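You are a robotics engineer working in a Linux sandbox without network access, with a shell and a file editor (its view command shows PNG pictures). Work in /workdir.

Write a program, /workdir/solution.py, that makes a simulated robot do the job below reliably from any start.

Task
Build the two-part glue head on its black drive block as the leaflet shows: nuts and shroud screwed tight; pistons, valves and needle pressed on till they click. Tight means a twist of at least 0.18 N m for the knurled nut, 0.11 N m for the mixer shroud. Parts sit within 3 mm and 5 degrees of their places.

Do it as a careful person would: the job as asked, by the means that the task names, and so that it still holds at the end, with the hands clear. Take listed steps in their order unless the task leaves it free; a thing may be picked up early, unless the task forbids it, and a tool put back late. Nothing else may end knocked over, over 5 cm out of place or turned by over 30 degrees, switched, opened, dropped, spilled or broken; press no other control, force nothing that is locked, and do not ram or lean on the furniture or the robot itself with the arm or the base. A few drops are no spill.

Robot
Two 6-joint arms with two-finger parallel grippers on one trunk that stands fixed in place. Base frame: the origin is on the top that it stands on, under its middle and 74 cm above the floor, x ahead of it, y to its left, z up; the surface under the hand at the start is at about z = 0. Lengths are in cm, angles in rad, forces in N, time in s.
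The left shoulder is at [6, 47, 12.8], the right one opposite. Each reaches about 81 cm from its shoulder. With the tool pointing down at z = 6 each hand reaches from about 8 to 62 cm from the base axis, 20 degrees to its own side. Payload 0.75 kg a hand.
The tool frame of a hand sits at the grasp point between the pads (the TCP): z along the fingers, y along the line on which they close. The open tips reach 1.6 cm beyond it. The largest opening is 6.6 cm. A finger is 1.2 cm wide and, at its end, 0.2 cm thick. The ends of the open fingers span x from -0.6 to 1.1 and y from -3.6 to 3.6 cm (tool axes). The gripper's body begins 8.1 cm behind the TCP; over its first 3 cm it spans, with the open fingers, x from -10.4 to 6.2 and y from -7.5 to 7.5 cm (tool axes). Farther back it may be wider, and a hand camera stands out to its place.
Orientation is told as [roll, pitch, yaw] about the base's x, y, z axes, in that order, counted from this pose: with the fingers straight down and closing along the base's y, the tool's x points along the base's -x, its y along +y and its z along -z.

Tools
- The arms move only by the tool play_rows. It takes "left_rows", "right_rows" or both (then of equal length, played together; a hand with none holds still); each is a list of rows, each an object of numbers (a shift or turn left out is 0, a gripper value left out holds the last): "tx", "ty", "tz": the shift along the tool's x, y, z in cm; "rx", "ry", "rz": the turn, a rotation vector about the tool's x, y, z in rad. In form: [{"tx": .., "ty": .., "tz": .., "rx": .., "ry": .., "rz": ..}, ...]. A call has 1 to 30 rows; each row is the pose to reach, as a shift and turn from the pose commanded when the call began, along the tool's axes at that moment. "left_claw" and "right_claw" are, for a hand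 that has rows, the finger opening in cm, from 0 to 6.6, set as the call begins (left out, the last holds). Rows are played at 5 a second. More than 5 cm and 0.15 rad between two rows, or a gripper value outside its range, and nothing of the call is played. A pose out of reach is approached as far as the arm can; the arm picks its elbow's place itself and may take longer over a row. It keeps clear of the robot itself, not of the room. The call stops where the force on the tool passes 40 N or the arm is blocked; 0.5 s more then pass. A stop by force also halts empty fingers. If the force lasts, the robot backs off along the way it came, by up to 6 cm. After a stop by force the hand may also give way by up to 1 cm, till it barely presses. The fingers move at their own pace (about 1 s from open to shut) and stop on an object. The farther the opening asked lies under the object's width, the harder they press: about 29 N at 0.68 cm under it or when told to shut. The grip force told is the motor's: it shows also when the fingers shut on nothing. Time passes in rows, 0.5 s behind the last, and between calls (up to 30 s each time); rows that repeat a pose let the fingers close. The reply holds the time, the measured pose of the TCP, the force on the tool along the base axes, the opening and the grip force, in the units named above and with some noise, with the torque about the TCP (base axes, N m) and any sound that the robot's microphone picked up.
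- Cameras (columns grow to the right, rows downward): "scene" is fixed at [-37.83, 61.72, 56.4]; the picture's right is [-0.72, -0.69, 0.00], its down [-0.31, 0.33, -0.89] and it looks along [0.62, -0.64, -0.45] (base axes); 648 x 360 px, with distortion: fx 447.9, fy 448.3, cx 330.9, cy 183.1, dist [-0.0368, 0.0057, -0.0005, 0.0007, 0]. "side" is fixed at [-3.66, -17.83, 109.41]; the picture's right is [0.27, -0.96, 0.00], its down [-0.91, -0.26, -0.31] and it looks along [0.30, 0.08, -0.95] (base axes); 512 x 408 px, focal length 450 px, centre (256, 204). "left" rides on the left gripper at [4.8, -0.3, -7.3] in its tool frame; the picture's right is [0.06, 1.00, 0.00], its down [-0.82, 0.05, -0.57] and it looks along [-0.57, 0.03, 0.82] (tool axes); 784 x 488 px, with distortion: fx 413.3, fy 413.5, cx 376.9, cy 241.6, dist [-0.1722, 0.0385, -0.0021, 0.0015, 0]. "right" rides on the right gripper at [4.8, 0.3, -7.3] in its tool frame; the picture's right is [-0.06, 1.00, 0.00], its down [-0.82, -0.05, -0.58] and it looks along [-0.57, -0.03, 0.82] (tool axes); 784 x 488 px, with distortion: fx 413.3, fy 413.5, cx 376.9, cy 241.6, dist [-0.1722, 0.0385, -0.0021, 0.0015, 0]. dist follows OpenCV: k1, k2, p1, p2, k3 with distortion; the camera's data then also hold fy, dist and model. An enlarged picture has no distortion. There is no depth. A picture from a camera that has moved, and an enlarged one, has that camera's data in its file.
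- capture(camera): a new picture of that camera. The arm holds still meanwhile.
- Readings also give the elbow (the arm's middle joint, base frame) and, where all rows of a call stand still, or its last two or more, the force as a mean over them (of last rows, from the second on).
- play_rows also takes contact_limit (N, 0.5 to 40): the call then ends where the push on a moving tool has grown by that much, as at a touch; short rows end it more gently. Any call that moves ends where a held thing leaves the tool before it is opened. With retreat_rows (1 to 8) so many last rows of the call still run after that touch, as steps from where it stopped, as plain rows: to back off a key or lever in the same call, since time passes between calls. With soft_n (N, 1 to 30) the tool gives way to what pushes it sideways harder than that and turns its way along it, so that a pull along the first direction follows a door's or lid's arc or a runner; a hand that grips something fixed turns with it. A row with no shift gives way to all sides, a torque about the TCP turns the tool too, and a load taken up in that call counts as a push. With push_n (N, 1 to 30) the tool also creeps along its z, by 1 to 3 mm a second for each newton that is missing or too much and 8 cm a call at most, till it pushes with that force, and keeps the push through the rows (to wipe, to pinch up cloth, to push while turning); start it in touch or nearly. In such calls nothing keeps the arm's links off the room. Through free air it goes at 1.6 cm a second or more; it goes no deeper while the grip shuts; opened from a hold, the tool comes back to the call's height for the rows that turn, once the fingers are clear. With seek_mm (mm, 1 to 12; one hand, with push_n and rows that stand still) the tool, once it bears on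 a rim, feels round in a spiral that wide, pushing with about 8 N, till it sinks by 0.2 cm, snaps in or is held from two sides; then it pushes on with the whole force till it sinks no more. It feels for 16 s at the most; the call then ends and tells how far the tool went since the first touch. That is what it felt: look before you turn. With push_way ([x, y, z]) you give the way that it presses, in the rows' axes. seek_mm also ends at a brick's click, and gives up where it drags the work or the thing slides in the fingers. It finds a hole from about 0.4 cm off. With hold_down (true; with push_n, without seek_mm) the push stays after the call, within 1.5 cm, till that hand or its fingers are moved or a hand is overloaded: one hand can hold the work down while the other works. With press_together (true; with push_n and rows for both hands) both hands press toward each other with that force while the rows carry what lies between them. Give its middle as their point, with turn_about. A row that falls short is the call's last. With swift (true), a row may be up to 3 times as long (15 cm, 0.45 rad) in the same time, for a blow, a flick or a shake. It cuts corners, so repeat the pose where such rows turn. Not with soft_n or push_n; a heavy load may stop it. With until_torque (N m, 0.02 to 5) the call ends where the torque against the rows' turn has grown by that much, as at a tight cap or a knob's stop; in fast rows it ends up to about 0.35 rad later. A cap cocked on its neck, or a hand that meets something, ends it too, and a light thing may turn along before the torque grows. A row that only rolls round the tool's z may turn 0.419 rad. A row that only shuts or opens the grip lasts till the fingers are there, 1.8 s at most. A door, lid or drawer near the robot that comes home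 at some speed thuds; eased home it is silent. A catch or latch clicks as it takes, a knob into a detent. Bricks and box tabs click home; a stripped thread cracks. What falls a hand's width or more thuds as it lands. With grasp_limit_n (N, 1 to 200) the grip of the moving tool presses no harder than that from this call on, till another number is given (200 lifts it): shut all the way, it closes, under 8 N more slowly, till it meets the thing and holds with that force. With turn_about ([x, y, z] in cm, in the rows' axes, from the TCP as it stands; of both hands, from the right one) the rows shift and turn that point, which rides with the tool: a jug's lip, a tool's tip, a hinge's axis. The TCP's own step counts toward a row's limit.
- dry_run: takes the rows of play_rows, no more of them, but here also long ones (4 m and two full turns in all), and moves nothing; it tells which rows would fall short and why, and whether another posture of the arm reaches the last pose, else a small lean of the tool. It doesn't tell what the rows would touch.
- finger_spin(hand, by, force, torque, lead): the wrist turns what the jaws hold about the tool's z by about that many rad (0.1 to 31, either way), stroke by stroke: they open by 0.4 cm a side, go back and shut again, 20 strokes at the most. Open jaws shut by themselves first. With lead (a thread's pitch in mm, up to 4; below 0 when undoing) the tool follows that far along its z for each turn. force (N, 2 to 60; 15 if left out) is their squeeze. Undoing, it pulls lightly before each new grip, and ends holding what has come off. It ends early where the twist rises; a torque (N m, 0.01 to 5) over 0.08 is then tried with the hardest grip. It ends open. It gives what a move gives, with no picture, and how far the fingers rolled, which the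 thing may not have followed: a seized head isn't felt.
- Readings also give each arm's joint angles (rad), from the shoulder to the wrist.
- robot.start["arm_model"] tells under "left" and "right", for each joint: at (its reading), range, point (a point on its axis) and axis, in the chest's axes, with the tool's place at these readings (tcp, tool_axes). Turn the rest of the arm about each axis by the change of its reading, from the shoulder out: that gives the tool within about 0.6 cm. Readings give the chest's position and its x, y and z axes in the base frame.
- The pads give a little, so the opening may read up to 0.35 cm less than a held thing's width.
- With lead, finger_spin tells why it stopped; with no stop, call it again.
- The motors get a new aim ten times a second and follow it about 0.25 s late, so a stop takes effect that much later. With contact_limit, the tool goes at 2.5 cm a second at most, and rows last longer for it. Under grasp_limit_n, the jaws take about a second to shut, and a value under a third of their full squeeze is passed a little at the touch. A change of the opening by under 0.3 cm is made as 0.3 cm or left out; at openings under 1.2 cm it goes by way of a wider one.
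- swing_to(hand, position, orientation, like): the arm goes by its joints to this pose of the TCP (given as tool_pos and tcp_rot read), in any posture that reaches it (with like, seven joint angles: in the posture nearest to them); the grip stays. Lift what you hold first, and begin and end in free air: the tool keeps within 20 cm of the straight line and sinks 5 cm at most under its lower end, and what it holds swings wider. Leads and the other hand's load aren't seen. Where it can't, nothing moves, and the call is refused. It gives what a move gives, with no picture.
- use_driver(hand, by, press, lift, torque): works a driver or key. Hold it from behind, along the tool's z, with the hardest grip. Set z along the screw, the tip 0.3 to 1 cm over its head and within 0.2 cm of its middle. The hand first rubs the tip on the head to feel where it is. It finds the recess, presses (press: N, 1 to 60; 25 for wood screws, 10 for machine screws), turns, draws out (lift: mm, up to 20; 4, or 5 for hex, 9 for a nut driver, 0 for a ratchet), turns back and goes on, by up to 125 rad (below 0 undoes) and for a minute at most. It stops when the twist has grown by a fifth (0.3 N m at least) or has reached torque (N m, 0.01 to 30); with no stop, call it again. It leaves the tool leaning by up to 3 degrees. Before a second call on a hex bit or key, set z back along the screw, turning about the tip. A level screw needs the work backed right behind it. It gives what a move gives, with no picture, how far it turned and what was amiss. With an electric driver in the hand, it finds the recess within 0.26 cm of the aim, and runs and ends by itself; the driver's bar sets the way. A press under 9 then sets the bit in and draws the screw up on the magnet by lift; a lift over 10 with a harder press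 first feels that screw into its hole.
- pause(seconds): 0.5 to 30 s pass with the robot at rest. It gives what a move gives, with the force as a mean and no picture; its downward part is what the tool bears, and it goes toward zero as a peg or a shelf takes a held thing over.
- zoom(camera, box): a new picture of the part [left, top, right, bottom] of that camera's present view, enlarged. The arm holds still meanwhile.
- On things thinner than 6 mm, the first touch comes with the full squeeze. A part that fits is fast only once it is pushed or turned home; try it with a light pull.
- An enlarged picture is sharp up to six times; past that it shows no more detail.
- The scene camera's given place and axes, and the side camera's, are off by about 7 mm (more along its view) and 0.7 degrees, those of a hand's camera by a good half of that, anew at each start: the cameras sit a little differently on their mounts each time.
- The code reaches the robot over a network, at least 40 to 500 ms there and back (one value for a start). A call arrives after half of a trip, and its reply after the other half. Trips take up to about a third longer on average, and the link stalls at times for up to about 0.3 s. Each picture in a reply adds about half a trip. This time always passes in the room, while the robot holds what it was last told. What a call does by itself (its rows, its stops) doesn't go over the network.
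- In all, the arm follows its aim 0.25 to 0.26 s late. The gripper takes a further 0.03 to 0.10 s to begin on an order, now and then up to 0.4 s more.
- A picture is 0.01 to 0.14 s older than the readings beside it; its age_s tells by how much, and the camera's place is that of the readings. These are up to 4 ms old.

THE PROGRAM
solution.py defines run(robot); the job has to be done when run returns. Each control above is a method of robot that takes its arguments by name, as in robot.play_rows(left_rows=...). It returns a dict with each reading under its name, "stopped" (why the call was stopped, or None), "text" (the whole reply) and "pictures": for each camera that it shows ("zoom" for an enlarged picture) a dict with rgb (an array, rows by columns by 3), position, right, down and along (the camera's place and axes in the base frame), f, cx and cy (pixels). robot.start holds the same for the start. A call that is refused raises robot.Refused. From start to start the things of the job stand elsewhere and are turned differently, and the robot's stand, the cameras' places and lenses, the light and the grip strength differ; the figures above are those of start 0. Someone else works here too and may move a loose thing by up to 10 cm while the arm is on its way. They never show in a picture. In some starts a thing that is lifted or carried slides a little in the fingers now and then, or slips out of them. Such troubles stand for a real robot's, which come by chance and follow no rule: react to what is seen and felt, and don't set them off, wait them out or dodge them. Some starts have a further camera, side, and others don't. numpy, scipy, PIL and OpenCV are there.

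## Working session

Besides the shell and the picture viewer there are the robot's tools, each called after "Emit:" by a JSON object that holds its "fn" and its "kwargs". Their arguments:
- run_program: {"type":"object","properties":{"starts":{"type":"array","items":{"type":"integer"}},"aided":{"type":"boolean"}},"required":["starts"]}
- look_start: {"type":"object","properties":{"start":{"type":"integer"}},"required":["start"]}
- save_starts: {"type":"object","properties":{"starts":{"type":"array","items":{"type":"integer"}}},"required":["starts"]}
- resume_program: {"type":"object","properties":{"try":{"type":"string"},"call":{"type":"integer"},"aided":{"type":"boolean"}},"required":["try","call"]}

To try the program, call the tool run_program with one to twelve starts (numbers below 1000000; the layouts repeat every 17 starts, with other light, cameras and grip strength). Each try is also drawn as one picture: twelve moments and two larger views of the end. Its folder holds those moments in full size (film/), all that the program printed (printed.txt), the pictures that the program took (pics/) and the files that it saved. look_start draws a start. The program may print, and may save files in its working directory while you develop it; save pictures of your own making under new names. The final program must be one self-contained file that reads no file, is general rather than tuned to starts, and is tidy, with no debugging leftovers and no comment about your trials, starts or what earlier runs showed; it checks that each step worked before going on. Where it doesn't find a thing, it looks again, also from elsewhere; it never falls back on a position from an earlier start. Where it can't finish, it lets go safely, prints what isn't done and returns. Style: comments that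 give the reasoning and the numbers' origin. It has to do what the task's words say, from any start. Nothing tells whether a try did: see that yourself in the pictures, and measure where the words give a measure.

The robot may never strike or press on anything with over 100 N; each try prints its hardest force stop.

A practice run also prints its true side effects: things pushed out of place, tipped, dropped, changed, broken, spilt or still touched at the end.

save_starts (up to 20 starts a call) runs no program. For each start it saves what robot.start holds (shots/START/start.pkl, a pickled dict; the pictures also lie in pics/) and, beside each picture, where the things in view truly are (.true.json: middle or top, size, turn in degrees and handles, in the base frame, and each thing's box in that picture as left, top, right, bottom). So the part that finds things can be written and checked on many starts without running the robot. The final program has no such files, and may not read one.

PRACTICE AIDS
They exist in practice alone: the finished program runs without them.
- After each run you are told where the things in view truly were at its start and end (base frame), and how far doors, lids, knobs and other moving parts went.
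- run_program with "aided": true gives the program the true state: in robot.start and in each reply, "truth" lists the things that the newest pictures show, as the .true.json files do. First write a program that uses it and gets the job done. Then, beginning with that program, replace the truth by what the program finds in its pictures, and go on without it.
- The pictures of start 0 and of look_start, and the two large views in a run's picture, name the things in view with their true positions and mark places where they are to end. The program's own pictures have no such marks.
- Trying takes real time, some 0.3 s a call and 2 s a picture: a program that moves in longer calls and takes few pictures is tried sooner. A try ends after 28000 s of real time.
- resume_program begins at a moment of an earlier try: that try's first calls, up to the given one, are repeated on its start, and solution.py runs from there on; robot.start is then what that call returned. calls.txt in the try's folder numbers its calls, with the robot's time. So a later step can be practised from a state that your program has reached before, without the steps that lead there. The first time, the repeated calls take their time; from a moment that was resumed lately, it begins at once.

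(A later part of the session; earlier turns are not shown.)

View /workdir/pics/sides0.png

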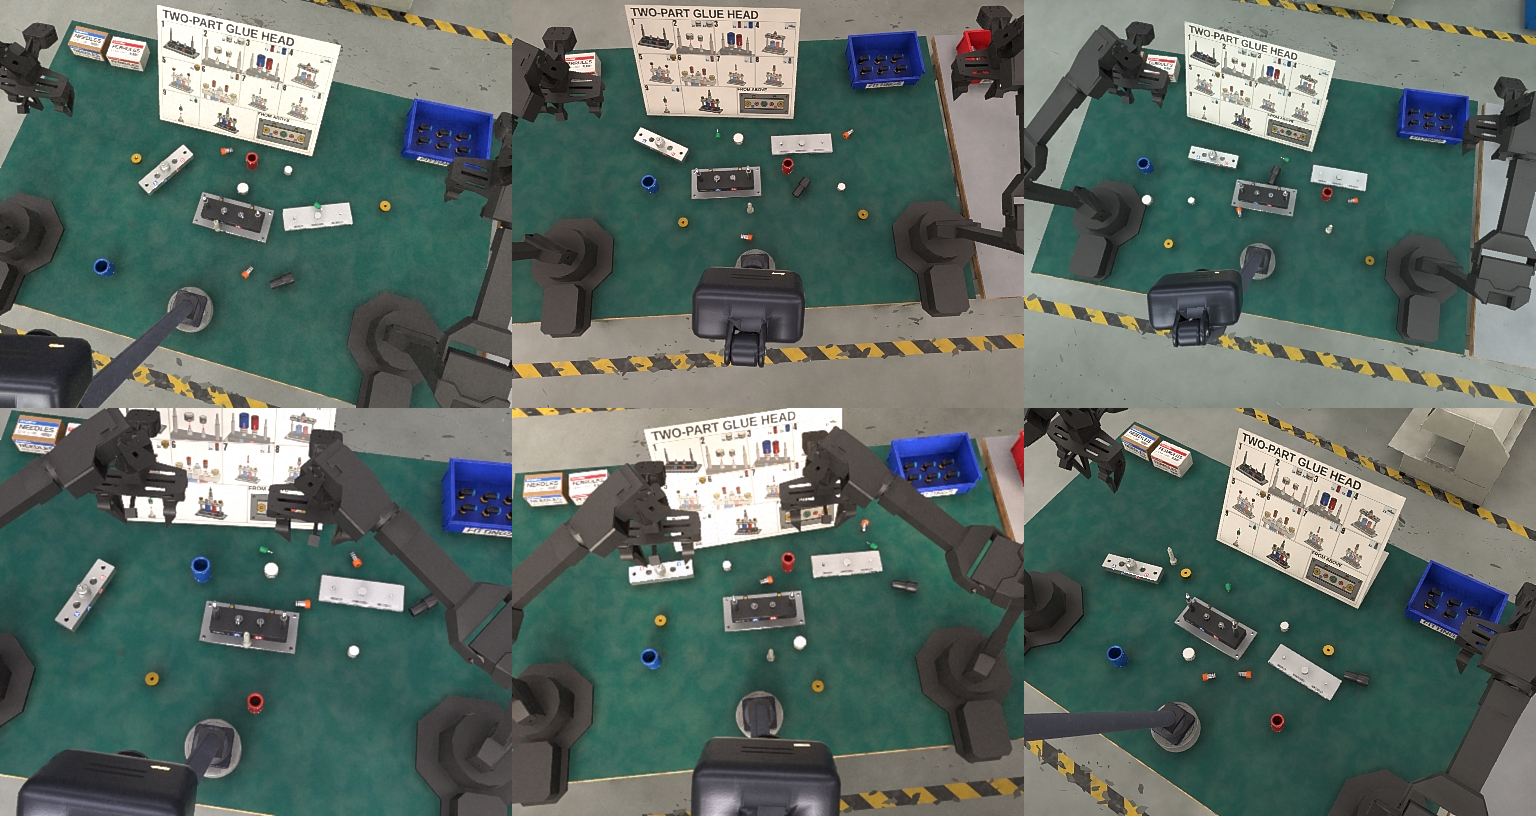

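View /workdir/pics/sides1.png

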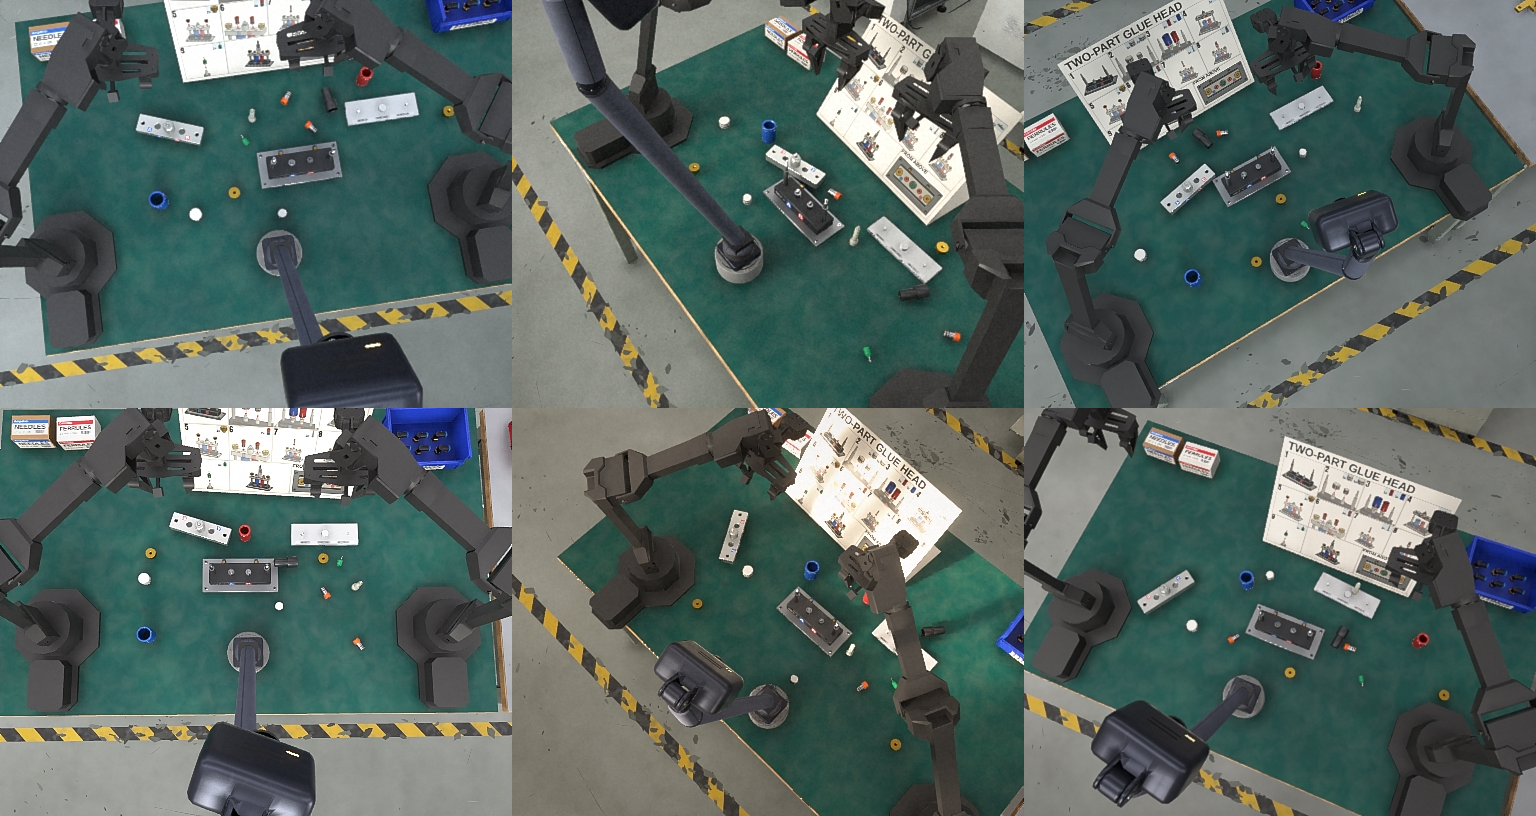

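View /workdir/pics/sides2.png

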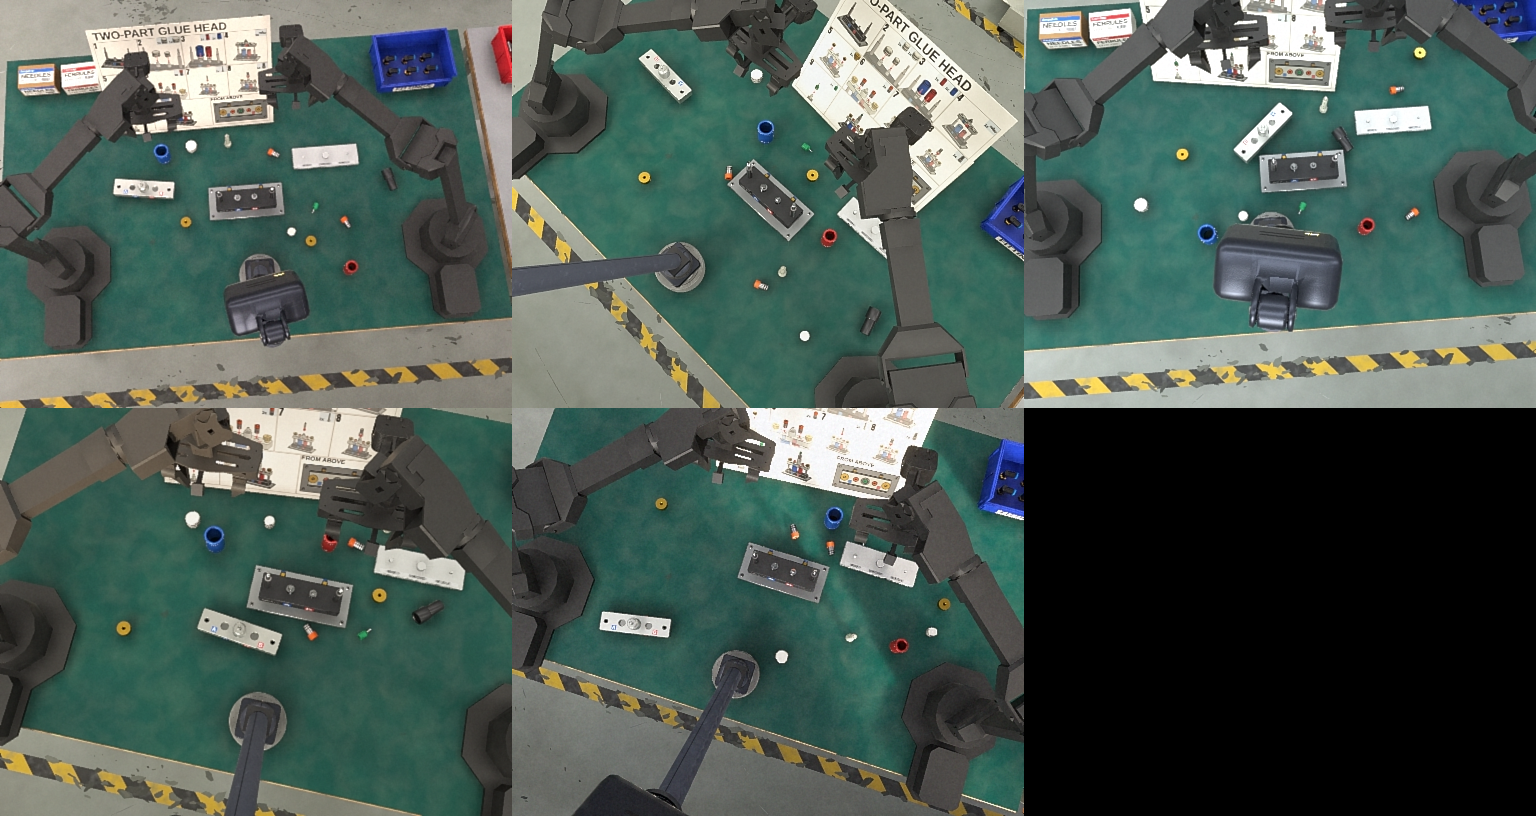

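```bash
cd /workdir; cat > solution.py <<'EOF'
import numpy as np, pickle, os, sys
from PIL import Image
def run(robot):
    print(os.getcwd(), os.path.exists('/workdir/shots'), sys.version, os.cpu_count())
    import cv2, scipy; print(cv2.__version__, scipy.__version__, np.__version__)
    # leaflet panels (start 1 side view)
    k=0
    for y in (15,48,80):
        for x in (118,158,198,238):
            r=robot.zoom(camera='side',box=[x-4,y-2,x+50,y+41])
            Image.fromarray(r['pictures']['zoom']['rgb']).save(f'p{k:02d}.png'); k+=1
    print(r['text'])
EOF
```

```text
(no output)
```

Emit:
{"fn": "run_program", "kwargs": {"starts": [1]}}

```text
start 1: the program ran to its end; ended at 4 s after 12 calls; force stops 0; side effects: none; picture: runs/003_start1/film.png
truly, at the start (base frame, cm): resin barrel middle [24.3, 27.1, 2.5], turned 97.0 degrees; hardener barrel middle [27.6, -9.9, 2.5], turned -47.0 degrees; manifold middle [36.1, 24.6, 3.0], turned -119.0 degrees; mixer tube middle [16.4, 0.7, 3.4], turned 49.0 degrees; large piston middle [37.3, 3.2, 0.9], turned 49.0 degrees; small piston middle [21.5, -24.3, 0.9], turned -148.0 degrees; knurled nut middle [13.5, 18.4, 1.1], turned 78.0 degrees; check valve middle [37.5, -28.0, 0.7], turned -54.0 degrees; knurled nut middle [13.3, -29.0, 1.1], turned -14.0 degrees; check valve middle [9.0, 2.0, 0.7], turned 77.0 degrees; mixer shroud middle [21.8, -13.3, 1.4], turned 55.0 degrees; dosing needle middle [39.3, 9.0, 0.6], turned -179.0 degrees; push fitting middle [57.1, -45.4, 1.8], turned -92.0 degrees; push fitting middle [57.1, -40.3, 1.8], turned -89.0 degrees; leaflet middle [54.3, 7.5, 13.3], turned -94.0 degrees; push fitting middle [57.1, -35.3, 1.8], turned -94.0 degrees
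truly, at the end (base frame, cm): resin barrel middle [24.3, 27.1, 2.5], turned 97.0 degrees; hardener barrel middle [27.6, -9.9, 2.5], turned -47.0 degrees; manifold middle [36.1, 24.6, 3.0], turned -119.0 degrees; mixer tube middle [16.4, 0.7, 3.4], turned 49.0 degrees; large piston middle [37.3, 3.2, 0.9], turned 49.0 degrees; small piston middle [21.5, -24.3, 0.9], turned -148.0 degrees; knurled nut middle [13.5, 18.4, 1.1], turned 78.0 degrees; check valve middle [37.5, -28.0, 0.7], turned -54.0 degrees; knurled nut middle [13.3, -29.0, 1.1], turned -14.0 degrees; check valve middle [9.0, 2.0, 0.7], turned 77.0 degrees; mixer shroud middle [21.8, -13.3, 1.4], turned 55.0 degrees; dosing needle middle [39.3, 9.0, 0.6], turned -179.0 degrees; push fitting middle [57.1, -45.4, 1.8], turned -92.0 degrees; push fitting middle [57.1, -40.3, 1.8], turned -89.0 degrees; leaflet middle [54.3, 7.5, 13.3], turned -94.0 degrees; push fitting middle [57.1, -35.3, 1.8], turned -94.0 degrees
/workdir/runs/003_start1 True 3.13.15 (main, Aug  5 2026, 12:25:43) [GCC 15.3.0] 2
4.12.0 1.16.1 2.3.5
9.48 times; it has an f, cx and cy of its own
```

```bash
cd /workdir; python3 - <<'EOF'
from PIL import Image
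ims=[Image.open(f'runs/003_start1/p{s:02d}.png') for s in range(12)]
W=Image.new('RGB',(512*4,408*3))
for i,im in enumerate(ims):
    W.paste(im,((i%4)*512,(i//4)*408))
W.save(f'pics/leaf.png')
EOF
```

```text
(no output)
```

View /workdir/pics/leaf.png

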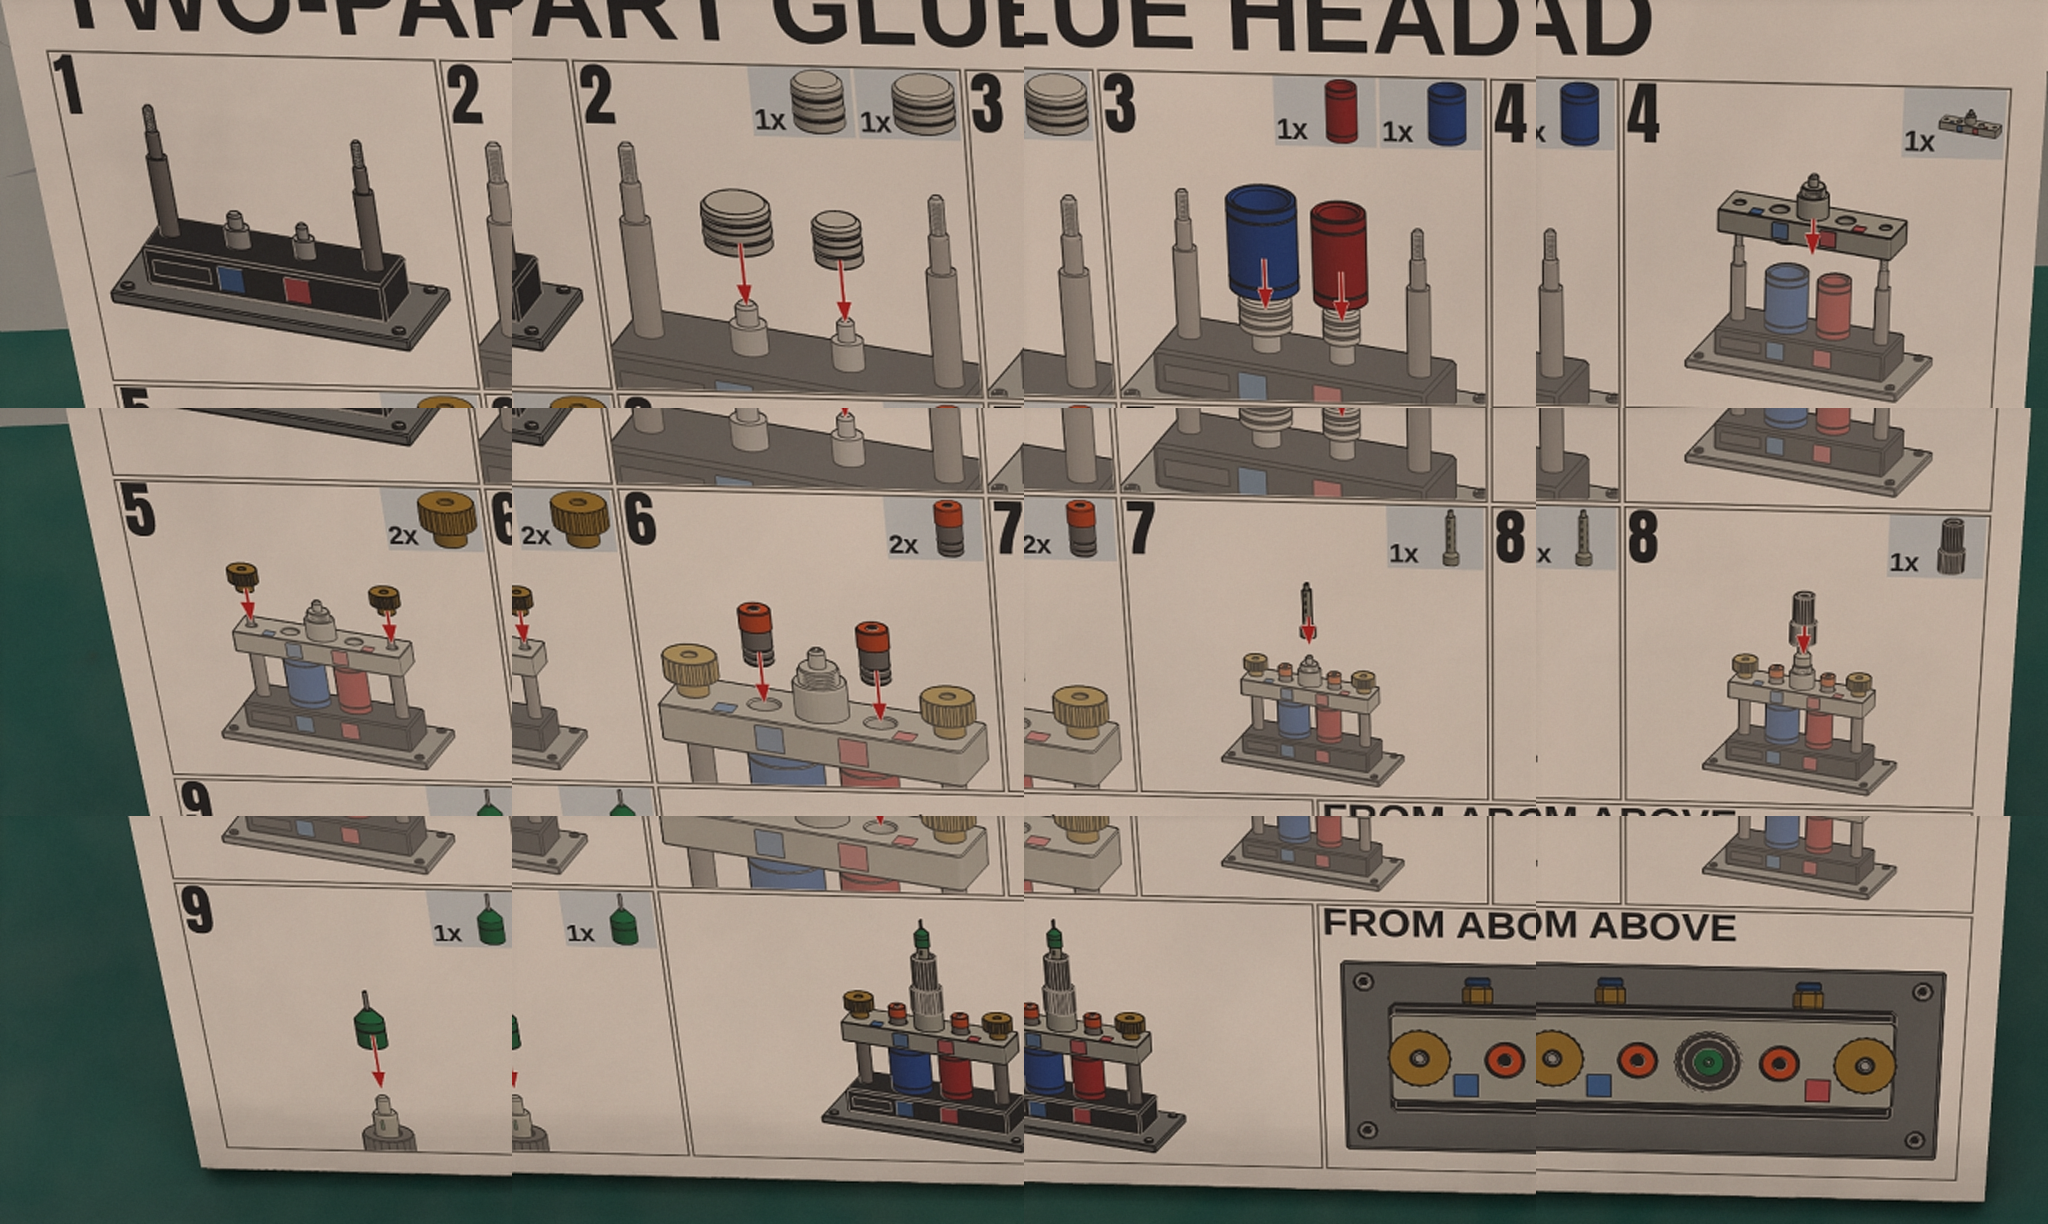

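```bash
mkdir -p /workdir/dev; cd /workdir; cat > dev/dl.py <<'EOF'
"""development helpers (not part of the final program)"""
import numpy as np, pickle, time
from scipy.spatial.transform import Rotation as Rot
R0=np.diag([-1.,1,-1])
def rpy2R(r): return Rot.from_euler('xyz',r).as_matrix()@R0
def R2rpy(R): return Rot.from_matrix(R@R0).as_euler('xyz')
def rv(v): return Rot.from_rotvec(v).as_matrix()
def lg(R): return Rot.from_matrix(R).as_rotvec()
class Log:
    def __init__(s,robot):
        s.r=robot; s.log=[('start',{},s.strip(robot.start))]; s.last=dict(robot.start); s.Refused=robot.Refused; s.start=robot.start
    def strip(s,r):
        r=dict(r)
        r['pictures']={k:{a:b for a,b in v.items() if a!='rgb'} for k,v in r.get('pictures',{}).items()}
        return r
    def __getattr__(s,n):
        def f(**k):
            t=time.time()
            r=getattr(s.r,n)(**k)
            d=s.strip(r); d['wall']=time.time()-t
            s.log.append((n,k,d))
            s.last.update({a:b for a,b in r.items() if a not in('pictures',)})
            return r
        return f
    def save(s): pickle.dump(s.log,open('log.pkl','wb'))
    def pose(s,h): return np.array(s.last[h+'_tool_pos']), rpy2R(s.last[h+'_tcp_rot'])
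def lookat(target,yaw,tilt,dist,roll=0):
    """tool pose whose camera axis passes through target"""
    R=rv([0,0,yaw])@rv([0,tilt,0])@rv([roll,0,0])@R0
    cam=np.array([4.8,0,-7.3]); al=np.array([-0.57,0,0.82])
    return np.array(target)-R@(cam+al*dist), R
def go(L,h,p,R,n=None,claw=None,**kw):
    p0,Rm=L.pose(h)
    d=Rm.T@(np.array(p)-p0); w=lg(Rm.T@R)
    if n is None: n=int(max(1,np.ceil(np.linalg.norm(d)/3),np.ceil(np.linalg.norm(w)/0.12)))
    rows=[dict(zip(('tx','ty','tz','rx','ry','rz'),map(float,np.r_[d,w]*(i+1)/n))) for i in range(n)]
    a={h+'_rows':rows}
    if claw is not None: a[h+'_claw']=claw
    return L.play_rows(**a,**kw)
EOF
cat > solution.py <<'EOF'
import sys; sys.path.insert(0,'/workdir/dev')
from dl import *
def run(robot):
    L=Log(robot)
    try:
        r=L.swing_to(hand='left',position=[20,10,22],orientation=[0,0,0]); print(r['text'], r['pictures'].keys())
        r=L.play_rows(left_rows=[{'tz':1}]); print(r['text'], r['pictures'].keys())
        r=L.dry_run(left_rows=[{'ty':-30}]); print(r['text'], r.keys())
        r=L.pause(seconds=1); print(r['text'])
        for yaw in (0,-0.8,-1.57,0.8,-2.4):
            p,R=lookat([25,0,4],yaw,0.0,24)
            r=L.swing_to(hand='left',position=list(map(float,p)),orientation=list(map(float,R2rpy(R))))
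            print(p,R2rpy(R),r['left_tool_pos'],r['left_tcp_rot'],r['left_joint angles'],r['left_contact_force'])
            r=L.capture(camera='left'); print(r['text'],r.keys())
        print([(n,round(d.get('wall',0),2)) for n,k,d in L.log])
    finally: L.save()
EOF
```

```text
(no output)
```

Emit:
{"fn": "run_program", "kwargs": {"starts": [1], "aided": true}}

```text
start 1: the program crashed; ended at 4 s after 5 calls; force stops 0; side effects: none; picture: runs/004_start1/film.png
truly, at the start (base frame, cm): resin barrel middle [24.3, 27.1, 2.5], turned 97.0 degrees; hardener barrel middle [27.6, -9.9, 2.5], turned -47.0 degrees; manifold middle [36.1, 24.6, 3.0], turned -119.0 degrees; mixer tube middle [16.4, 0.7, 3.4], turned 49.0 degrees; large piston middle [37.3, 3.2, 0.9], turned 49.0 degrees; small piston middle [21.5, -24.3, 0.9], turned -148.0 degrees; knurled nut middle [13.5, 18.4, 1.1], turned 78.0 degrees; check valve middle [37.5, -28.0, 0.7], turned -54.0 degrees; knurled nut middle [13.3, -29.0, 1.1], turned -14.0 degrees; check valve middle [9.0, 2.0, 0.7], turned 77.0 degrees; mixer shroud middle [21.8, -13.3, 1.4], turned 55.0 degrees; dosing needle middle [39.3, 9.0, 0.6], turned -179.0 degrees; push fitting middle [57.1, -45.4, 1.8], turned -92.0 degrees; push fitting middle [57.1, -40.3, 1.8], turned -89.0 degrees; leaflet middle [54.3, 7.5, 13.3], turned -94.0 degrees; push fitting middle [57.1, -35.3, 1.8], turned -94.0 degrees
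truly, at the end (base frame, cm): resin barrel middle [24.3, 27.1, 2.5], turned 97.0 degrees; hardener barrel middle [27.6, -9.9, 2.5], turned -47.0 degrees; manifold middle [36.1, 24.6, 3.0], turned -119.0 degrees; mixer tube middle [16.4, 0.7, 3.4], turned 49.0 degrees; large piston middle [37.3, 3.2, 0.9], turned 49.0 degrees; small piston middle [21.5, -24.3, 0.9], turned -148.0 degrees; knurled nut middle [13.5, 18.4, 1.1], turned 78.0 degrees; check valve middle [37.5, -28.0, 0.7], turned -54.0 degrees; knurled nut middle [13.3, -29.0, 1.1], turned -14.0 degrees; check valve middle [9.0, 2.0, 0.7], turned 77.0 degrees; mixer shroud middle [21.8, -13.3, 1.4], turned 55.0 degrees; dosing needle middle [39.3, 9.0, 0.6], turned -179.0 degrees; peg board middle [35.0, -14.5, 0.9], turned -90.0 degrees; leaflet middle [54.3, 7.5, 13.3], turned -94.0 degrees; push fitting middle [57.1, -45.4, 1.8], turned -92.0 degrees; push fitting middle [57.1, -40.3, 1.8], turned -89.0 degrees
, 0.0, 0.0], [0.0, 1.0, 0.0], [0.0, 0.0, 1.0]] dict_keys([])
clock: 2.5
left_tool_pos: [20.02, 10.1, 20.79]
left_tcp_rot: [0.009, 0.003, 0.0]
left_contact_force: [0.6, -1.0, 3.7]
left_torque: [0.17, 0.05, 0.01]
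left_opening: 6.6
left_grip_force: 0.0
left_joint angles: [1.208, 0.126, 0.0, 1.48, 0.002, 1.545, 1.206]
left_elbow: [9.39, 37.99, 41.79]
right_tool_pos: [30.09, -47.0, 32.48]
right_tcp_rot: [-0.002, 0.012, 0.003]
right_contact_force: [0.3, -0.2, 1.7]
right_torque: [0.0, 0.07, -0.01]
right_opening: 6.6
right_grip_force: 0.1
right_joint angles: [0.002, -0.333, 0.0, 1.587, -0.002, 1.901, -0.002]
right_elbow: [1.79, -46.99, 43.11]
left joints allow a turn about the tool's z of: [4.189, -1.745]
chest position: [0.01, 0.0, 12.81]
chest axes: [[1.0, 0.0, 0.0], [0.0, 1.0, 0.0], [0.0, 0.0, 1.0]] dict_keys([])
left hand would fall short: row 1 (row 1: the arm is stretched; short by 15.1 cm and 0.0 rad; no clear posture reaches the last pose from here) dict_keys(['stopped', 'text', 'left hand would fall short', 'truth', 'pictures'])
clock: 4.3
left_tool_pos: [20.01, 10.11, 20.74]
left_tcp_rot: [0.009, 0.005, 0.0]
left_contact_force: [0.1, -1.1, 3.9]
left_mean force: [0.55, -1.12, 3.54]
left_torque: [0.16, 0.03, -0.01]
left_opening: 6.6
left_grip_force: 0.1
left_joint angles: [1.208, 0.126, 0.0, 1.482, 0.002, 1.545, 1.206]
left_elbow: [9.39, 37.99, 41.79]
right_tool_pos: [30.09, -47.0, 32.48]
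right_tcp_rot: [-0.002, 0.012, 0.003]
right_contact_force: [0.1, -0.7, 0.4]
right_mean force: [0.03, -0.06, 0.58]
right_torque: [-0.04, 0.06, 0.02]
right_opening: 6.6
right_grip_force: 0.0
right_joint angles: [0.002, -0.333, 0.0, 1.587, -0.002, 1.901, -0.002]
right_elbow: [1.79, -46.99, 43.11]
chest position: [0.01, 0.0, 12.81]
chest axes: [[1.0, 0.0, 0.0], [0.0, 1.0, 0.0], [0.0, 0.0, 1.0]]
Traceback (most recent call last):
  File "solution.py", line 12, in run
    r=L.swing_to(hand='left',position=list(map(float,p)),orientation=list(map(float,R2rpy(R))))
  File "/workdir/dev/dl.py", line 19, in f
    r=getattr(s.r,n)(**k)
Refused: it found no way there; nothing moved
```

View /workdir/runs/004_start1/film.png

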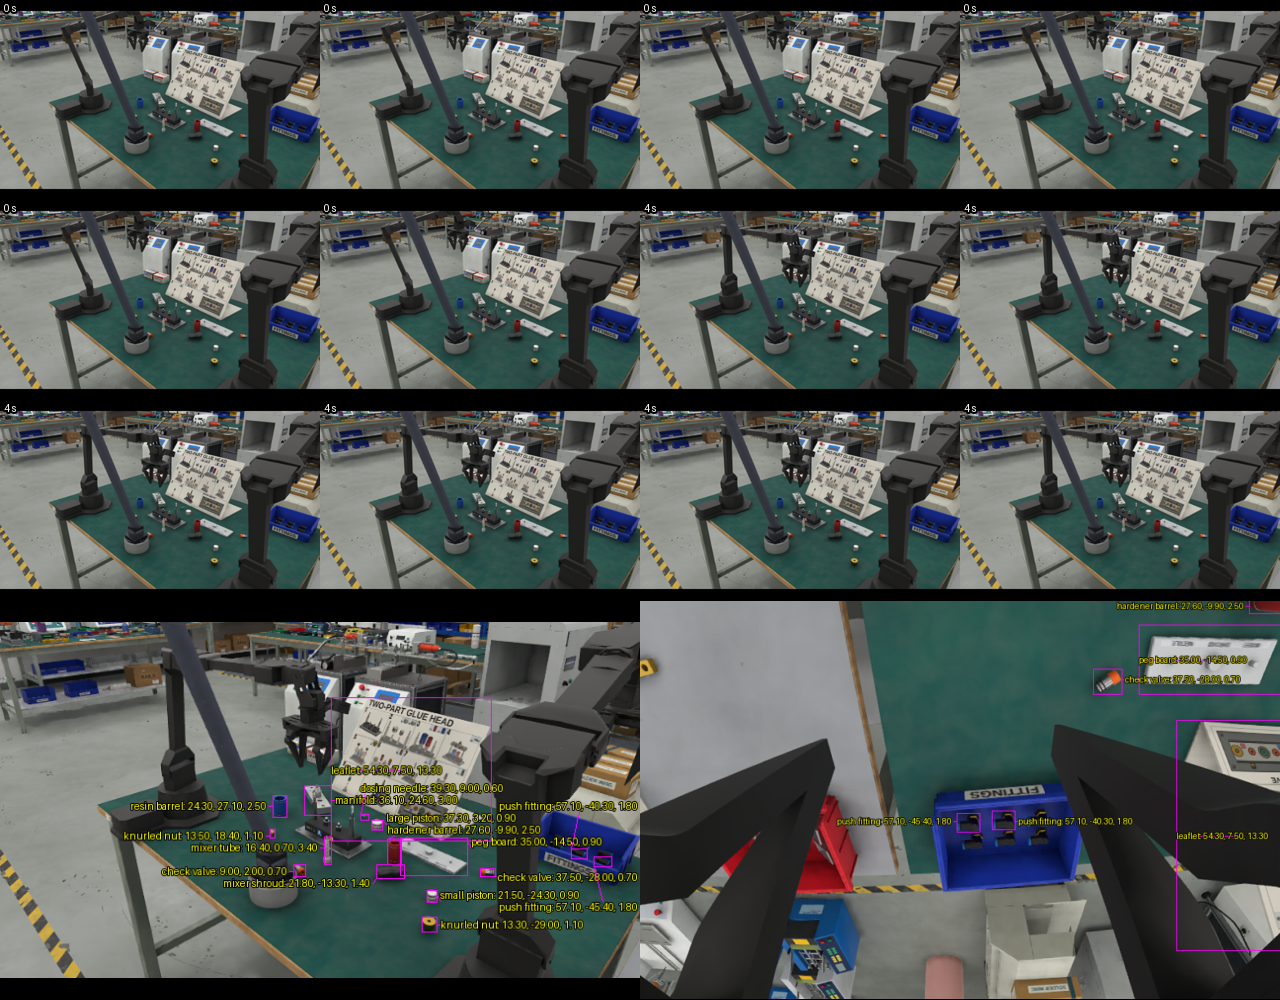

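```bash
cd /workdir; cat >> dev/dl.py <<'EOF'
SH={'left':np.array([6,47,12.8]),'right':np.array([6,-47,12.8])}
SG={'left':-1,'right':1}
L1=np.hypot(6,30); A1=np.arctan2(6,30); L2=30.; L3=19.98
LO=np.array([-3.054,-1.815,0.035,-3.054,-1.832,-3.054]); HI=np.array([3.054,1.221,3.106,3.054,2.199,3.054])
def Rx(a): c,s=np.cos(a),np.sin(a); return np.array([[1,0,0],[0,c,-s],[0,s,c]])
def Ry(a): c,s=np.cos(a),np.sin(a); return np.array([[c,0,s],[0,1,0],[-s,0,c]])
def Rz(a): c,s=np.cos(a),np.sin(a); return np.array([[c,-s,0],[s,c,0],[0,0,1]])
def q6(q7): q=np.array(q7); return q[[0,1,3,4,5,6]]
def fk(h,q):
    g=SG[h]
    R=Rz(g*q[0])@Ry(q[1]); e=SH[h]+R@[6,0,30]
    R=R@Ry(q[2]); w=e+R@[0,0,L2]
    R=R@Rz(g*q[3])@Ry(q[4])@Rz(g*q[5])
    return w+R@[0,0,L3],R,e,w
def ik(h,p,R):
    g=SG[h]; w=np.array(p)-R[:,2]*L3-SH[h]
    a=np.arctan2(w[1],w[0]); r=np.hypot(w[0],w[1]); d=np.hypot(r,w[2])
    if d>L1+L2-0.05: return []
    up=np.arctan2(r,w[2])-np.arccos((L1**2+d*d-L2**2)/(2*L1*d))
    el=np.pi-np.arccos((L1**2+L2**2-d*d)/(2*L1*L2))
    q1=up-A1; q2=el+A1
    M=(Rz(a)@Ry(q1+q2)).T@R
    out=[]
    for s in (1,-1):
        b=s*np.arccos(np.clip(M[2,2],-1,1)); a3=np.arctan2(s*M[1,2],s*M[0,2]); a5=np.arctan2(s*M[2,1],-s*M[2,0])
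        q=np.array([g*a,q1,q2,g*a3,b,g*a5])
        if np.all(q>LO) and np.all(q<HI): out.append(q)
    return out
EOF
python3 - <<'EOF'
import sys; sys.path.insert(0,'/workdir/dev')
from dl import *
np.set_printoptions(precision=3,suppress=True)
for s in range(0,17,3):
    d=pickle.load(open(f'shots/{s}/start.pkl','rb'))
    for h in ('left','right'):
        q=q6(d['arm_model'][h]['at']); p,R,e,w=fk(h,q)
        print(h,p-d[h+'_tool_pos'],lg(R.T@rpy2R(d[h+'_tcp_rot'])),ik(h,p,R)[0]-q)
        P=d['pictures'][h]; Rm=rpy2R(d[h+'_tcp_rot'])
        print('   ',Rm.T@(np.array(P['position'])-d[h+'_tool_pos']),Rm.T@P['right'],Rm.T@P['along'],P['f'],P['cx'],P['cy'],P.get('dist'),P['rgb'].shape)
for s in range(17):
    d=pickle.load(open(f'shots/{s}/start.pkl','rb'))
    for c in ('scene','side'):
        P=d['pictures'][c]; print(s,c,P['position'],P['along'],P['f'],P['rgb'].shape)
EOF
```

```text
left [ 0.034 -0.025  0.   ] [ 0.001 -0.002 -0.001] [ 0.  0. -0.  0.  0.  0.]
    [ 4.708 -0.363 -7.344] [ 0.059  0.998 -0.001] [-0.573  0.035  0.819] 413.3 376.9 241.6 [-0.172  0.038 -0.002  0.002  0.   ] (488, 784, 3)
right [0.042 0.003 0.019] [-0.     0.001  0.001] [ 0.  0. -0.  0.  0.  0.]
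    [ 4.775  0.295 -7.319] [-0.06   0.998  0.   ] [-0.575 -0.035  0.817] 413.3 376.9 241.6 [-0.172  0.038 -0.002  0.002  0.   ] (488, 784, 3)
left [ 0.027 -0.01  -0.013] [ 0.    -0.    -0.001] [ 0. -0. -0. -0.  0.  0.]
    [ 4.817 -0.205 -7.356] [0.059 0.998 0.   ] [-0.576  0.034  0.817] 413.3 376.9 241.6 [-0.172  0.038 -0.002  0.002  0.   ] (488, 784, 3)
right [ 0.012  0.035 -0.019] [ 0.    -0.001  0.002] [ 0. -0.  0. -0.  0.  0.]
    [ 4.784  0.256 -7.321] [-0.06   0.998  0.   ] [-0.575 -0.035  0.818] 413.3 376.9 241.6 [-0.172  0.038 -0.002  0.002  0.   ] (488, 784, 3)
left [ 0.018 -0.016 -0.017] [ 0.001 -0.    -0.   ] [ 0.  0. -0. -0.  0.  0.]
    [ 4.747 -0.228 -7.306] [ 0.061  0.998 -0.001] [-0.575  0.036  0.818] 413.3 376.9 241.6 [-0.172  0.038 -0.002  0.002  0.   ] (488, 784, 3)
right [ 0.025  0.038 -0.029] [ 0.    -0.001  0.001] [ 0.  0. -0.  0. -0.  0.]
    [ 4.775  0.256 -7.321] [-0.059  0.998 -0.001] [-0.574 -0.033  0.818] 413.3 376.9 241.6 [-0.172  0.038 -0.002  0.002  0.   ] (488, 784, 3)
left [ 0.018 -0.018 -0.018] [ 0.    -0.001 -0.   ] [ 0. -0.  0. -0.  0.  0.]
    [ 5.123 -0.26  -7.148] [ 0.06   0.998 -0.001] [-0.574  0.035  0.818] 413.3 376.9 241.6 [-0.172  0.038 -0.002  0.002  0.   ] (488, 784, 3)
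right [ 0.032  0.039 -0.   ] [-0.    -0.001  0.002] [ 0.  0. -0.  0.  0.  0.]
    [ 4.755  0.261 -7.35 ] [-0.059  0.998 -0.   ] [-0.574 -0.034  0.818] 413.3 376.9 241.6 [-0.172  0.038 -0.002  0.002  0.   ] (488, 784, 3)
left [ 0.034 -0.01  -0.002] [-0.    -0.001  0.   ] [ 0. -0.  0.  0.  0. -0.]
    [ 4.725 -0.19  -7.361] [0.061 0.998 0.   ] [-0.575  0.035  0.818] 413.3 376.9 241.6 [-0.172  0.038 -0.002  0.002  0.   ] (488, 784, 3)
right [ 0.036  0.048 -0.04 ] [ 0.001 -0.001  0.002] [-0.  0.  0.  0. -0.  0.]
    [ 4.755  0.272 -7.322] [-0.058  0.998 -0.001] [-0.574 -0.033  0.818] 413.3 376.9 241.6 [-0.172  0.038 -0.002  0.002  0.   ] (488, 784, 3)
left [ 0.034 -0.012 -0.013] [ 0.001 -0.001 -0.   ] [ 0.  0. -0.  0.  0.  0.]
    [ 4.812 -0.346 -7.347] [ 0.06   0.998 -0.001] [-0.574  0.035  0.818] 413.3 376.9 241.6 [-0.172  0.038 -0.002  0.002  0.   ] (488, 784, 3)
right [ 0.031  0.049 -0.008] [ 0.001 -0.001  0.001] [ 0.  0. -0.  0.  0.  0.]
    [ 4.78   0.292 -7.302] [-0.059  0.998 -0.001] [-0.574 -0.033  0.818] 413.3 376.9 241.6 [-0.172  0.038 -0.002  0.002  0.   ] (488, 784, 3)
0 scene [-37.83  61.72  56.4 ] [ 0.616 -0.643 -0.455] 447.9 (360, 648, 3)
0 side [ -3.66 -17.83 109.41] [ 0.297  0.085 -0.951] 450.1 (408, 512, 3)
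1 scene [-47.81 -64.54  58.38] [ 0.631  0.648 -0.426] 472.3 (360, 648, 3)
1 side [-14.8   -1.51 109.17] [ 0.29  -0.015 -0.957] 417.3 (408, 512, 3)
2 scene [-57.93 -65.96  46.82] [ 0.715  0.623 -0.316] 452.0 (360, 648, 3)
2 side [-12.11  -8.14 113.76] [ 0.259  0.048 -0.965] 386.9 (408, 512, 3)
3 scene [-37.92  59.33  52.85] [ 0.665 -0.631 -0.4  ] 472.3 (360, 648, 3)
3 side [-12.    -8.91 106.03] [ 0.349  0.048 -0.936] 560.5 (408, 512, 3)
4 scene [-37.14  60.17  37.46] [ 0.636 -0.733 -0.241] 472.3 (360, 648, 3)
4 side [-11.57  -0.9  102.98] [ 0.332 -0.03  -0.943] 454.8 (408, 512, 3)
5 scene [-47.47  60.01  55.32] [ 0.704 -0.577 -0.415] 472.3 (360, 648, 3)
5 side [ -9.94 -32.06 106.86] [ 0.385  0.235 -0.893] 480.2 (408, 512, 3)
6 scene [-64.52  81.34  46.25] [ 0.719 -0.653 -0.237] 472.3 (360, 648, 3)
6 side [ -0.89   6.23 106.6 ] [ 0.126 -0.02  -0.992] 461.0 (408, 512, 3)
7 scene [45.28 79.62 33.33] [-0.442 -0.864 -0.241] 402.7 (360, 648, 3)
7 side [-26.11 -40.51  89.85] [ 0.361  0.455 -0.814] 467.1 (408, 512, 3)
8 scene [-44.66  56.28  51.82] [ 0.666 -0.632 -0.395] 471.8 (360, 648, 3)
8 side [-25.03  17.42 136.46] [ 0.272 -0.163 -0.949] 560.5 (408, 512, 3)
9 scene [-74.42 -82.9   46.95] [ 0.668  0.699 -0.255] 472.3 (360, 648, 3)
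9 side [ -2.97  -0.76 105.12] [ 0.121 -0.001 -0.993] 426.0 (408, 512, 3)
10 scene [-31.05 -65.77  44.34] [ 0.433  0.829 -0.352] 417.5 (360, 648, 3)
10 side [-18.42 -17.08 137.9 ] [ 0.249  0.243 -0.937] 560.5 (408, 512, 3)
11 scene [ 28.31 -95.33  39.34] [-0.114  0.944 -0.309] 409.7 (360, 648, 3)
11 side [ -7.24 -12.34 116.32] [ 0.259  0.104 -0.96 ] 458.0 (408, 512, 3)
12 scene [-31.46 -70.4   49.48] [ 0.45   0.805 -0.386] 451.4 (360, 648, 3)
12 side [-18.14   2.24 138.92] [ 0.259 -0.02  -0.966] 560.5 (408, 512, 3)
13 scene [-53.72 -53.47  38.95] [ 0.737  0.623 -0.262] 472.3 (360, 648, 3)
13 side [ -0.51 -25.22 105.88] [ 0.212  0.203 -0.956] 493.5 (408, 512, 3)
14 scene [-40.83  71.24  42.39] [ 0.571 -0.766 -0.295] 472.3 (360, 648, 3)
14 side [-16.23  -0.29 110.4 ] [ 0.21  -0.016 -0.978] 509.9 (408, 512, 3)
15 scene [-46.05  51.48  41.98] [ 0.777 -0.55  -0.306] 452.5 (360, 648, 3)
15 side [ -2.97   0.32 102.  ] [ 0.218  0.048 -0.975] 552.3 (408, 512, 3)
16 scene [-34.11  56.15  49.32] [ 0.589 -0.684 -0.43 ] 393.5 (360, 648, 3)
16 side [  4.04  -6.48 104.8 ] [ 0.1    0.031 -0.995] 474.5 (408, 512, 3)
```

```bash
cd /workdir; cat > solution.py <<'EOF'
import sys; sys.path.insert(0,'/workdir/dev')
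from dl import *
def run(robot):
    L=Log(robot)
    try:
      for h,g in (('left',1),('right',-1)):
        for yaw,tilt,dist in ((-1.57,0.0,22),(-1.1,0.2,24),(-0.6,0.4,20),(0,0.5,20),(-1.57,0.5,22),(-2.2,0.2,22),(-1.2,-0.4,22),(-1.57,-0.55,20),(-0.9,-0.3,18),(-2.8,0.1,20),(-1.3,0,32)):
            p,R=lookat([25,0,6],yaw*g,tilt,dist)
            s=ik(h,p,R)
            if not s: print('no ik',yaw,tilt); continue
            q=s[0]
            try: r=L.swing_to(hand=h,position=list(map(float,p)),orientation=list(map(float,R2rpy(R))),like=[float(x) for x in np.insert(q,2,0)])
            except robot.Refused as e: print(e,p); continue
            L.pause(seconds=0.5); r=L.last
            print(np.round(p,2),np.round(R2rpy(R),2),r[h+'_tool_pos'],r[h+'_tcp_rot'],r[h+'_joint angles'],r[h+'_contact_force'])
            r=L.capture(camera=h)
        L.swing_to(hand=h,position=[30,45*g,30],orientation=[0,0,0])
      print(r['text'],r.keys())
      print([(n,round(d.get('wall',0),2)) for n,k,d in L.log])
    finally: L.save()
EOF
```

```text
(no output)
```

Emit:
{"fn": "run_program", "kwargs": {"starts": [1], "aided": true}}

```text
start 1: the program ran to its end; ended at 68 s after 62 calls; force stops 0; side effects: none; picture: runs/005_start1/film.png
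truly, at the start (base frame, cm): resin barrel middle [24.3, 27.1, 2.5], turned 97.0 degrees; hardener barrel middle [27.6, -9.9, 2.5], turned -47.0 degrees; manifold middle [36.1, 24.6, 3.0], turned -119.0 degrees; mixer tube middle [16.4, 0.7, 3.4], turned 49.0 degrees; large piston middle [37.3, 3.2, 0.9], turned 49.0 degrees; small piston middle [21.5, -24.3, 0.9], turned -148.0 degrees; knurled nut middle [13.5, 18.4, 1.1], turned 78.0 degrees; check valve middle [37.5, -28.0, 0.7], turned -54.0 degrees; knurled nut middle [13.3, -29.0, 1.1], turned -14.0 degrees; check valve middle [9.0, 2.0, 0.7], turned 77.0 degrees; mixer shroud middle [21.8, -13.3, 1.4], turned 55.0 degrees; dosing needle middle [39.3, 9.0, 0.6], turned -179.0 degrees; push fitting middle [57.1, -45.4, 1.8], turned -92.0 degrees; push fitting middle [57.1, -40.3, 1.8], turned -89.0 degrees; leaflet middle [54.3, 7.5, 13.3], turned -94.0 degrees; push fitting middle [57.1, -35.3, 1.8], turned -94.0 degrees
truly, at the end (base frame, cm): resin barrel middle [24.3, 27.1, 2.5], turned 97.0 degrees; hardener barrel middle [27.6, -9.9, 2.5], turned -47.0 degrees; manifold middle [36.1, 24.6, 3.0], turned -119.0 degrees; mixer tube middle [16.4, 0.7, 3.4], turned 49.0 degrees; large piston middle [37.3, 3.2, 0.9], turned 49.0 degrees; small piston middle [21.5, -24.3, 0.9], turned -148.0 degrees; knurled nut middle [13.5, 18.4, 1.1], turned 78.0 degrees; check valve middle [37.5, -28.0, 0.7], turned -54.0 degrees; knurled nut middle [13.3, -29.0, 1.1], turned -14.0 degrees; check valve middle [9.0, 2.0, 0.7], turned 77.0 degrees; mixer shroud middle [21.8, -13.3, 1.4], turned 55.0 degrees; dosing needle middle [39.3, 9.0, 0.6], turned -179.0 degrees; push fitting middle [57.1, -45.4, 1.8], turned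 -92.0 degrees; push fitting middle [57.1, -40.3, 1.8], turned -89.0 degrees; push fitting middle [57.1, -35.3, 1.8], turned -94.0 degrees; spare fitting bin middle [59.0, -40.0, 3.5], turned -88.0 degrees
.189, 0.459, 0.0, 1.054, 0.017, 1.843, 0.087] [-3.9, -12.8, -5.5]
[22.91 -1.43 16.95] [-0.   0.4  0.6] [22.84, -1.54, 16.27] [-0.014, 0.414, 0.596] [1.136, 0.812, 0.0, 0.576, 0.229, 2.11, 0.616] [-8.7, -17.9, -6.4]
[23.57  0.   17.15] [0.  0.5 0. ] [23.69, -0.03, 15.38] [-0.042, 0.515, -0.019] [1.047, 0.77, 0.0, 0.717, 0.454, 1.927, 1.154] [11.8, 19.3, 3.6]
no ik -1.57 0.5
[28.21 -4.41 18.06] [0.  0.2 2.2] [28.25, -4.36, 16.43] [0.033, 0.22, 2.201] [1.161, 0.55, 0.0, 0.998, -0.175, 1.733, -1.054] [7.5, 15.1, 2.5]
[ 20.9  -10.54  12.88] [-0.  -0.4  1.2] [20.98, -10.69, 11.96] [-0.005, -0.372, 1.206] [1.176, -0.04, 0.0, 2.039, 0.009, 0.771, -0.035] [4.4, 9.0, 0.2]
[ 24.99 -10.38  10.31] [-0.   -0.55  1.57] [24.89, -10.49, 10.0] [0.009, -0.543, 1.567] [0.942, 0.024, 0.0, 2.089, 0.536, 0.648, -0.995] [-0.4, -1.0, 2.8]
[20.39 -5.81 11.51] [ 0.  -0.3  0.9] [20.35, -6.18, 10.81] [-0.005, -0.283, 0.9] [1.283, 0.15, 0.0, 1.817, -0.136, 0.918, 0.45] [-1.7, -9.1, -1.8]
[30.33 -1.9  15.71] [0.  0.1 2.8] [30.12, -2.05, 14.92] [0.016, 0.1, 2.798] [1.119, 0.564, 0.0, 1.012, -0.101, 1.569, -1.679] [-6.2, -12.9, -4.3]
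[ 21.4  -12.95  24.94] [0.  0.  1.3] [21.6, -12.75, 23.99] [0.002, 0.02, 1.299] [1.145, 0.072, 0.0, 1.443, -0.002, 1.648, -0.155] [2.4, 6.3, 0.6]
taken dict_keys(['stopped', 'text', 'taken', 'truth', 'pictures'])
[('start', 0), ('swing_to', 1.12), ('pause', 0.68), ('capture', 1.47), ('swing_to', 0.88), ('pause', 0.61), ('capture', 1.83), ('swing_to', 0.83), ('pause', 0.51), ('capture', 1.37), ('swing_to', 0.74), ('pause', 0.55), ('capture', 1.55), ('swing_to', 1.5), ('pause', 0.59), ('capture', 1.37), ('swing_to', 1.46), ('pause', 1.2), ('capture', 1.69), ('swing_to', 0.94), ('pause', 0.58), ('capture', 1.57), ('swing_to', 1.18), ('pause', 1.17), ('capture', 1.41), ('swing_to', 1.44), ('pause', 0.53), ('capture', 1.39), ('swing_to', 1.4), ('pause', 0.55), ('capture', 1.34), ('swing_to', 1.33), ('swing_to', 1.9), ('pause', 0.53), ('capture', 1.39), ('swing_to', 0.86), ('pause', 0.62), ('capture', 1.78), ('swing_to', 0.91), ('pause', 0.6), ('capture', 1.37), ('swing_to', 0.89), ('pause', 0.6), ('capture', 1.58), ('swing_to', 1.48), ('pause', 0.59), ('capture', 1.31), ('swing_to', 1.08), ('pause', 1.01), ('capture', 1.35), ('swing_to', 0.88), ('pause', 0.5), ('capture', 1.55), ('swing_to', 0.98), ('pause', 1.13), ('capture', 1.28), ('swing_to', 1.33), ('pause', 0.49), ('capture', 1.25), ('swing_to', 1.18), ('pause', 0.48), ('capture', 1.16), ('swing_to', 1.21)]
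```

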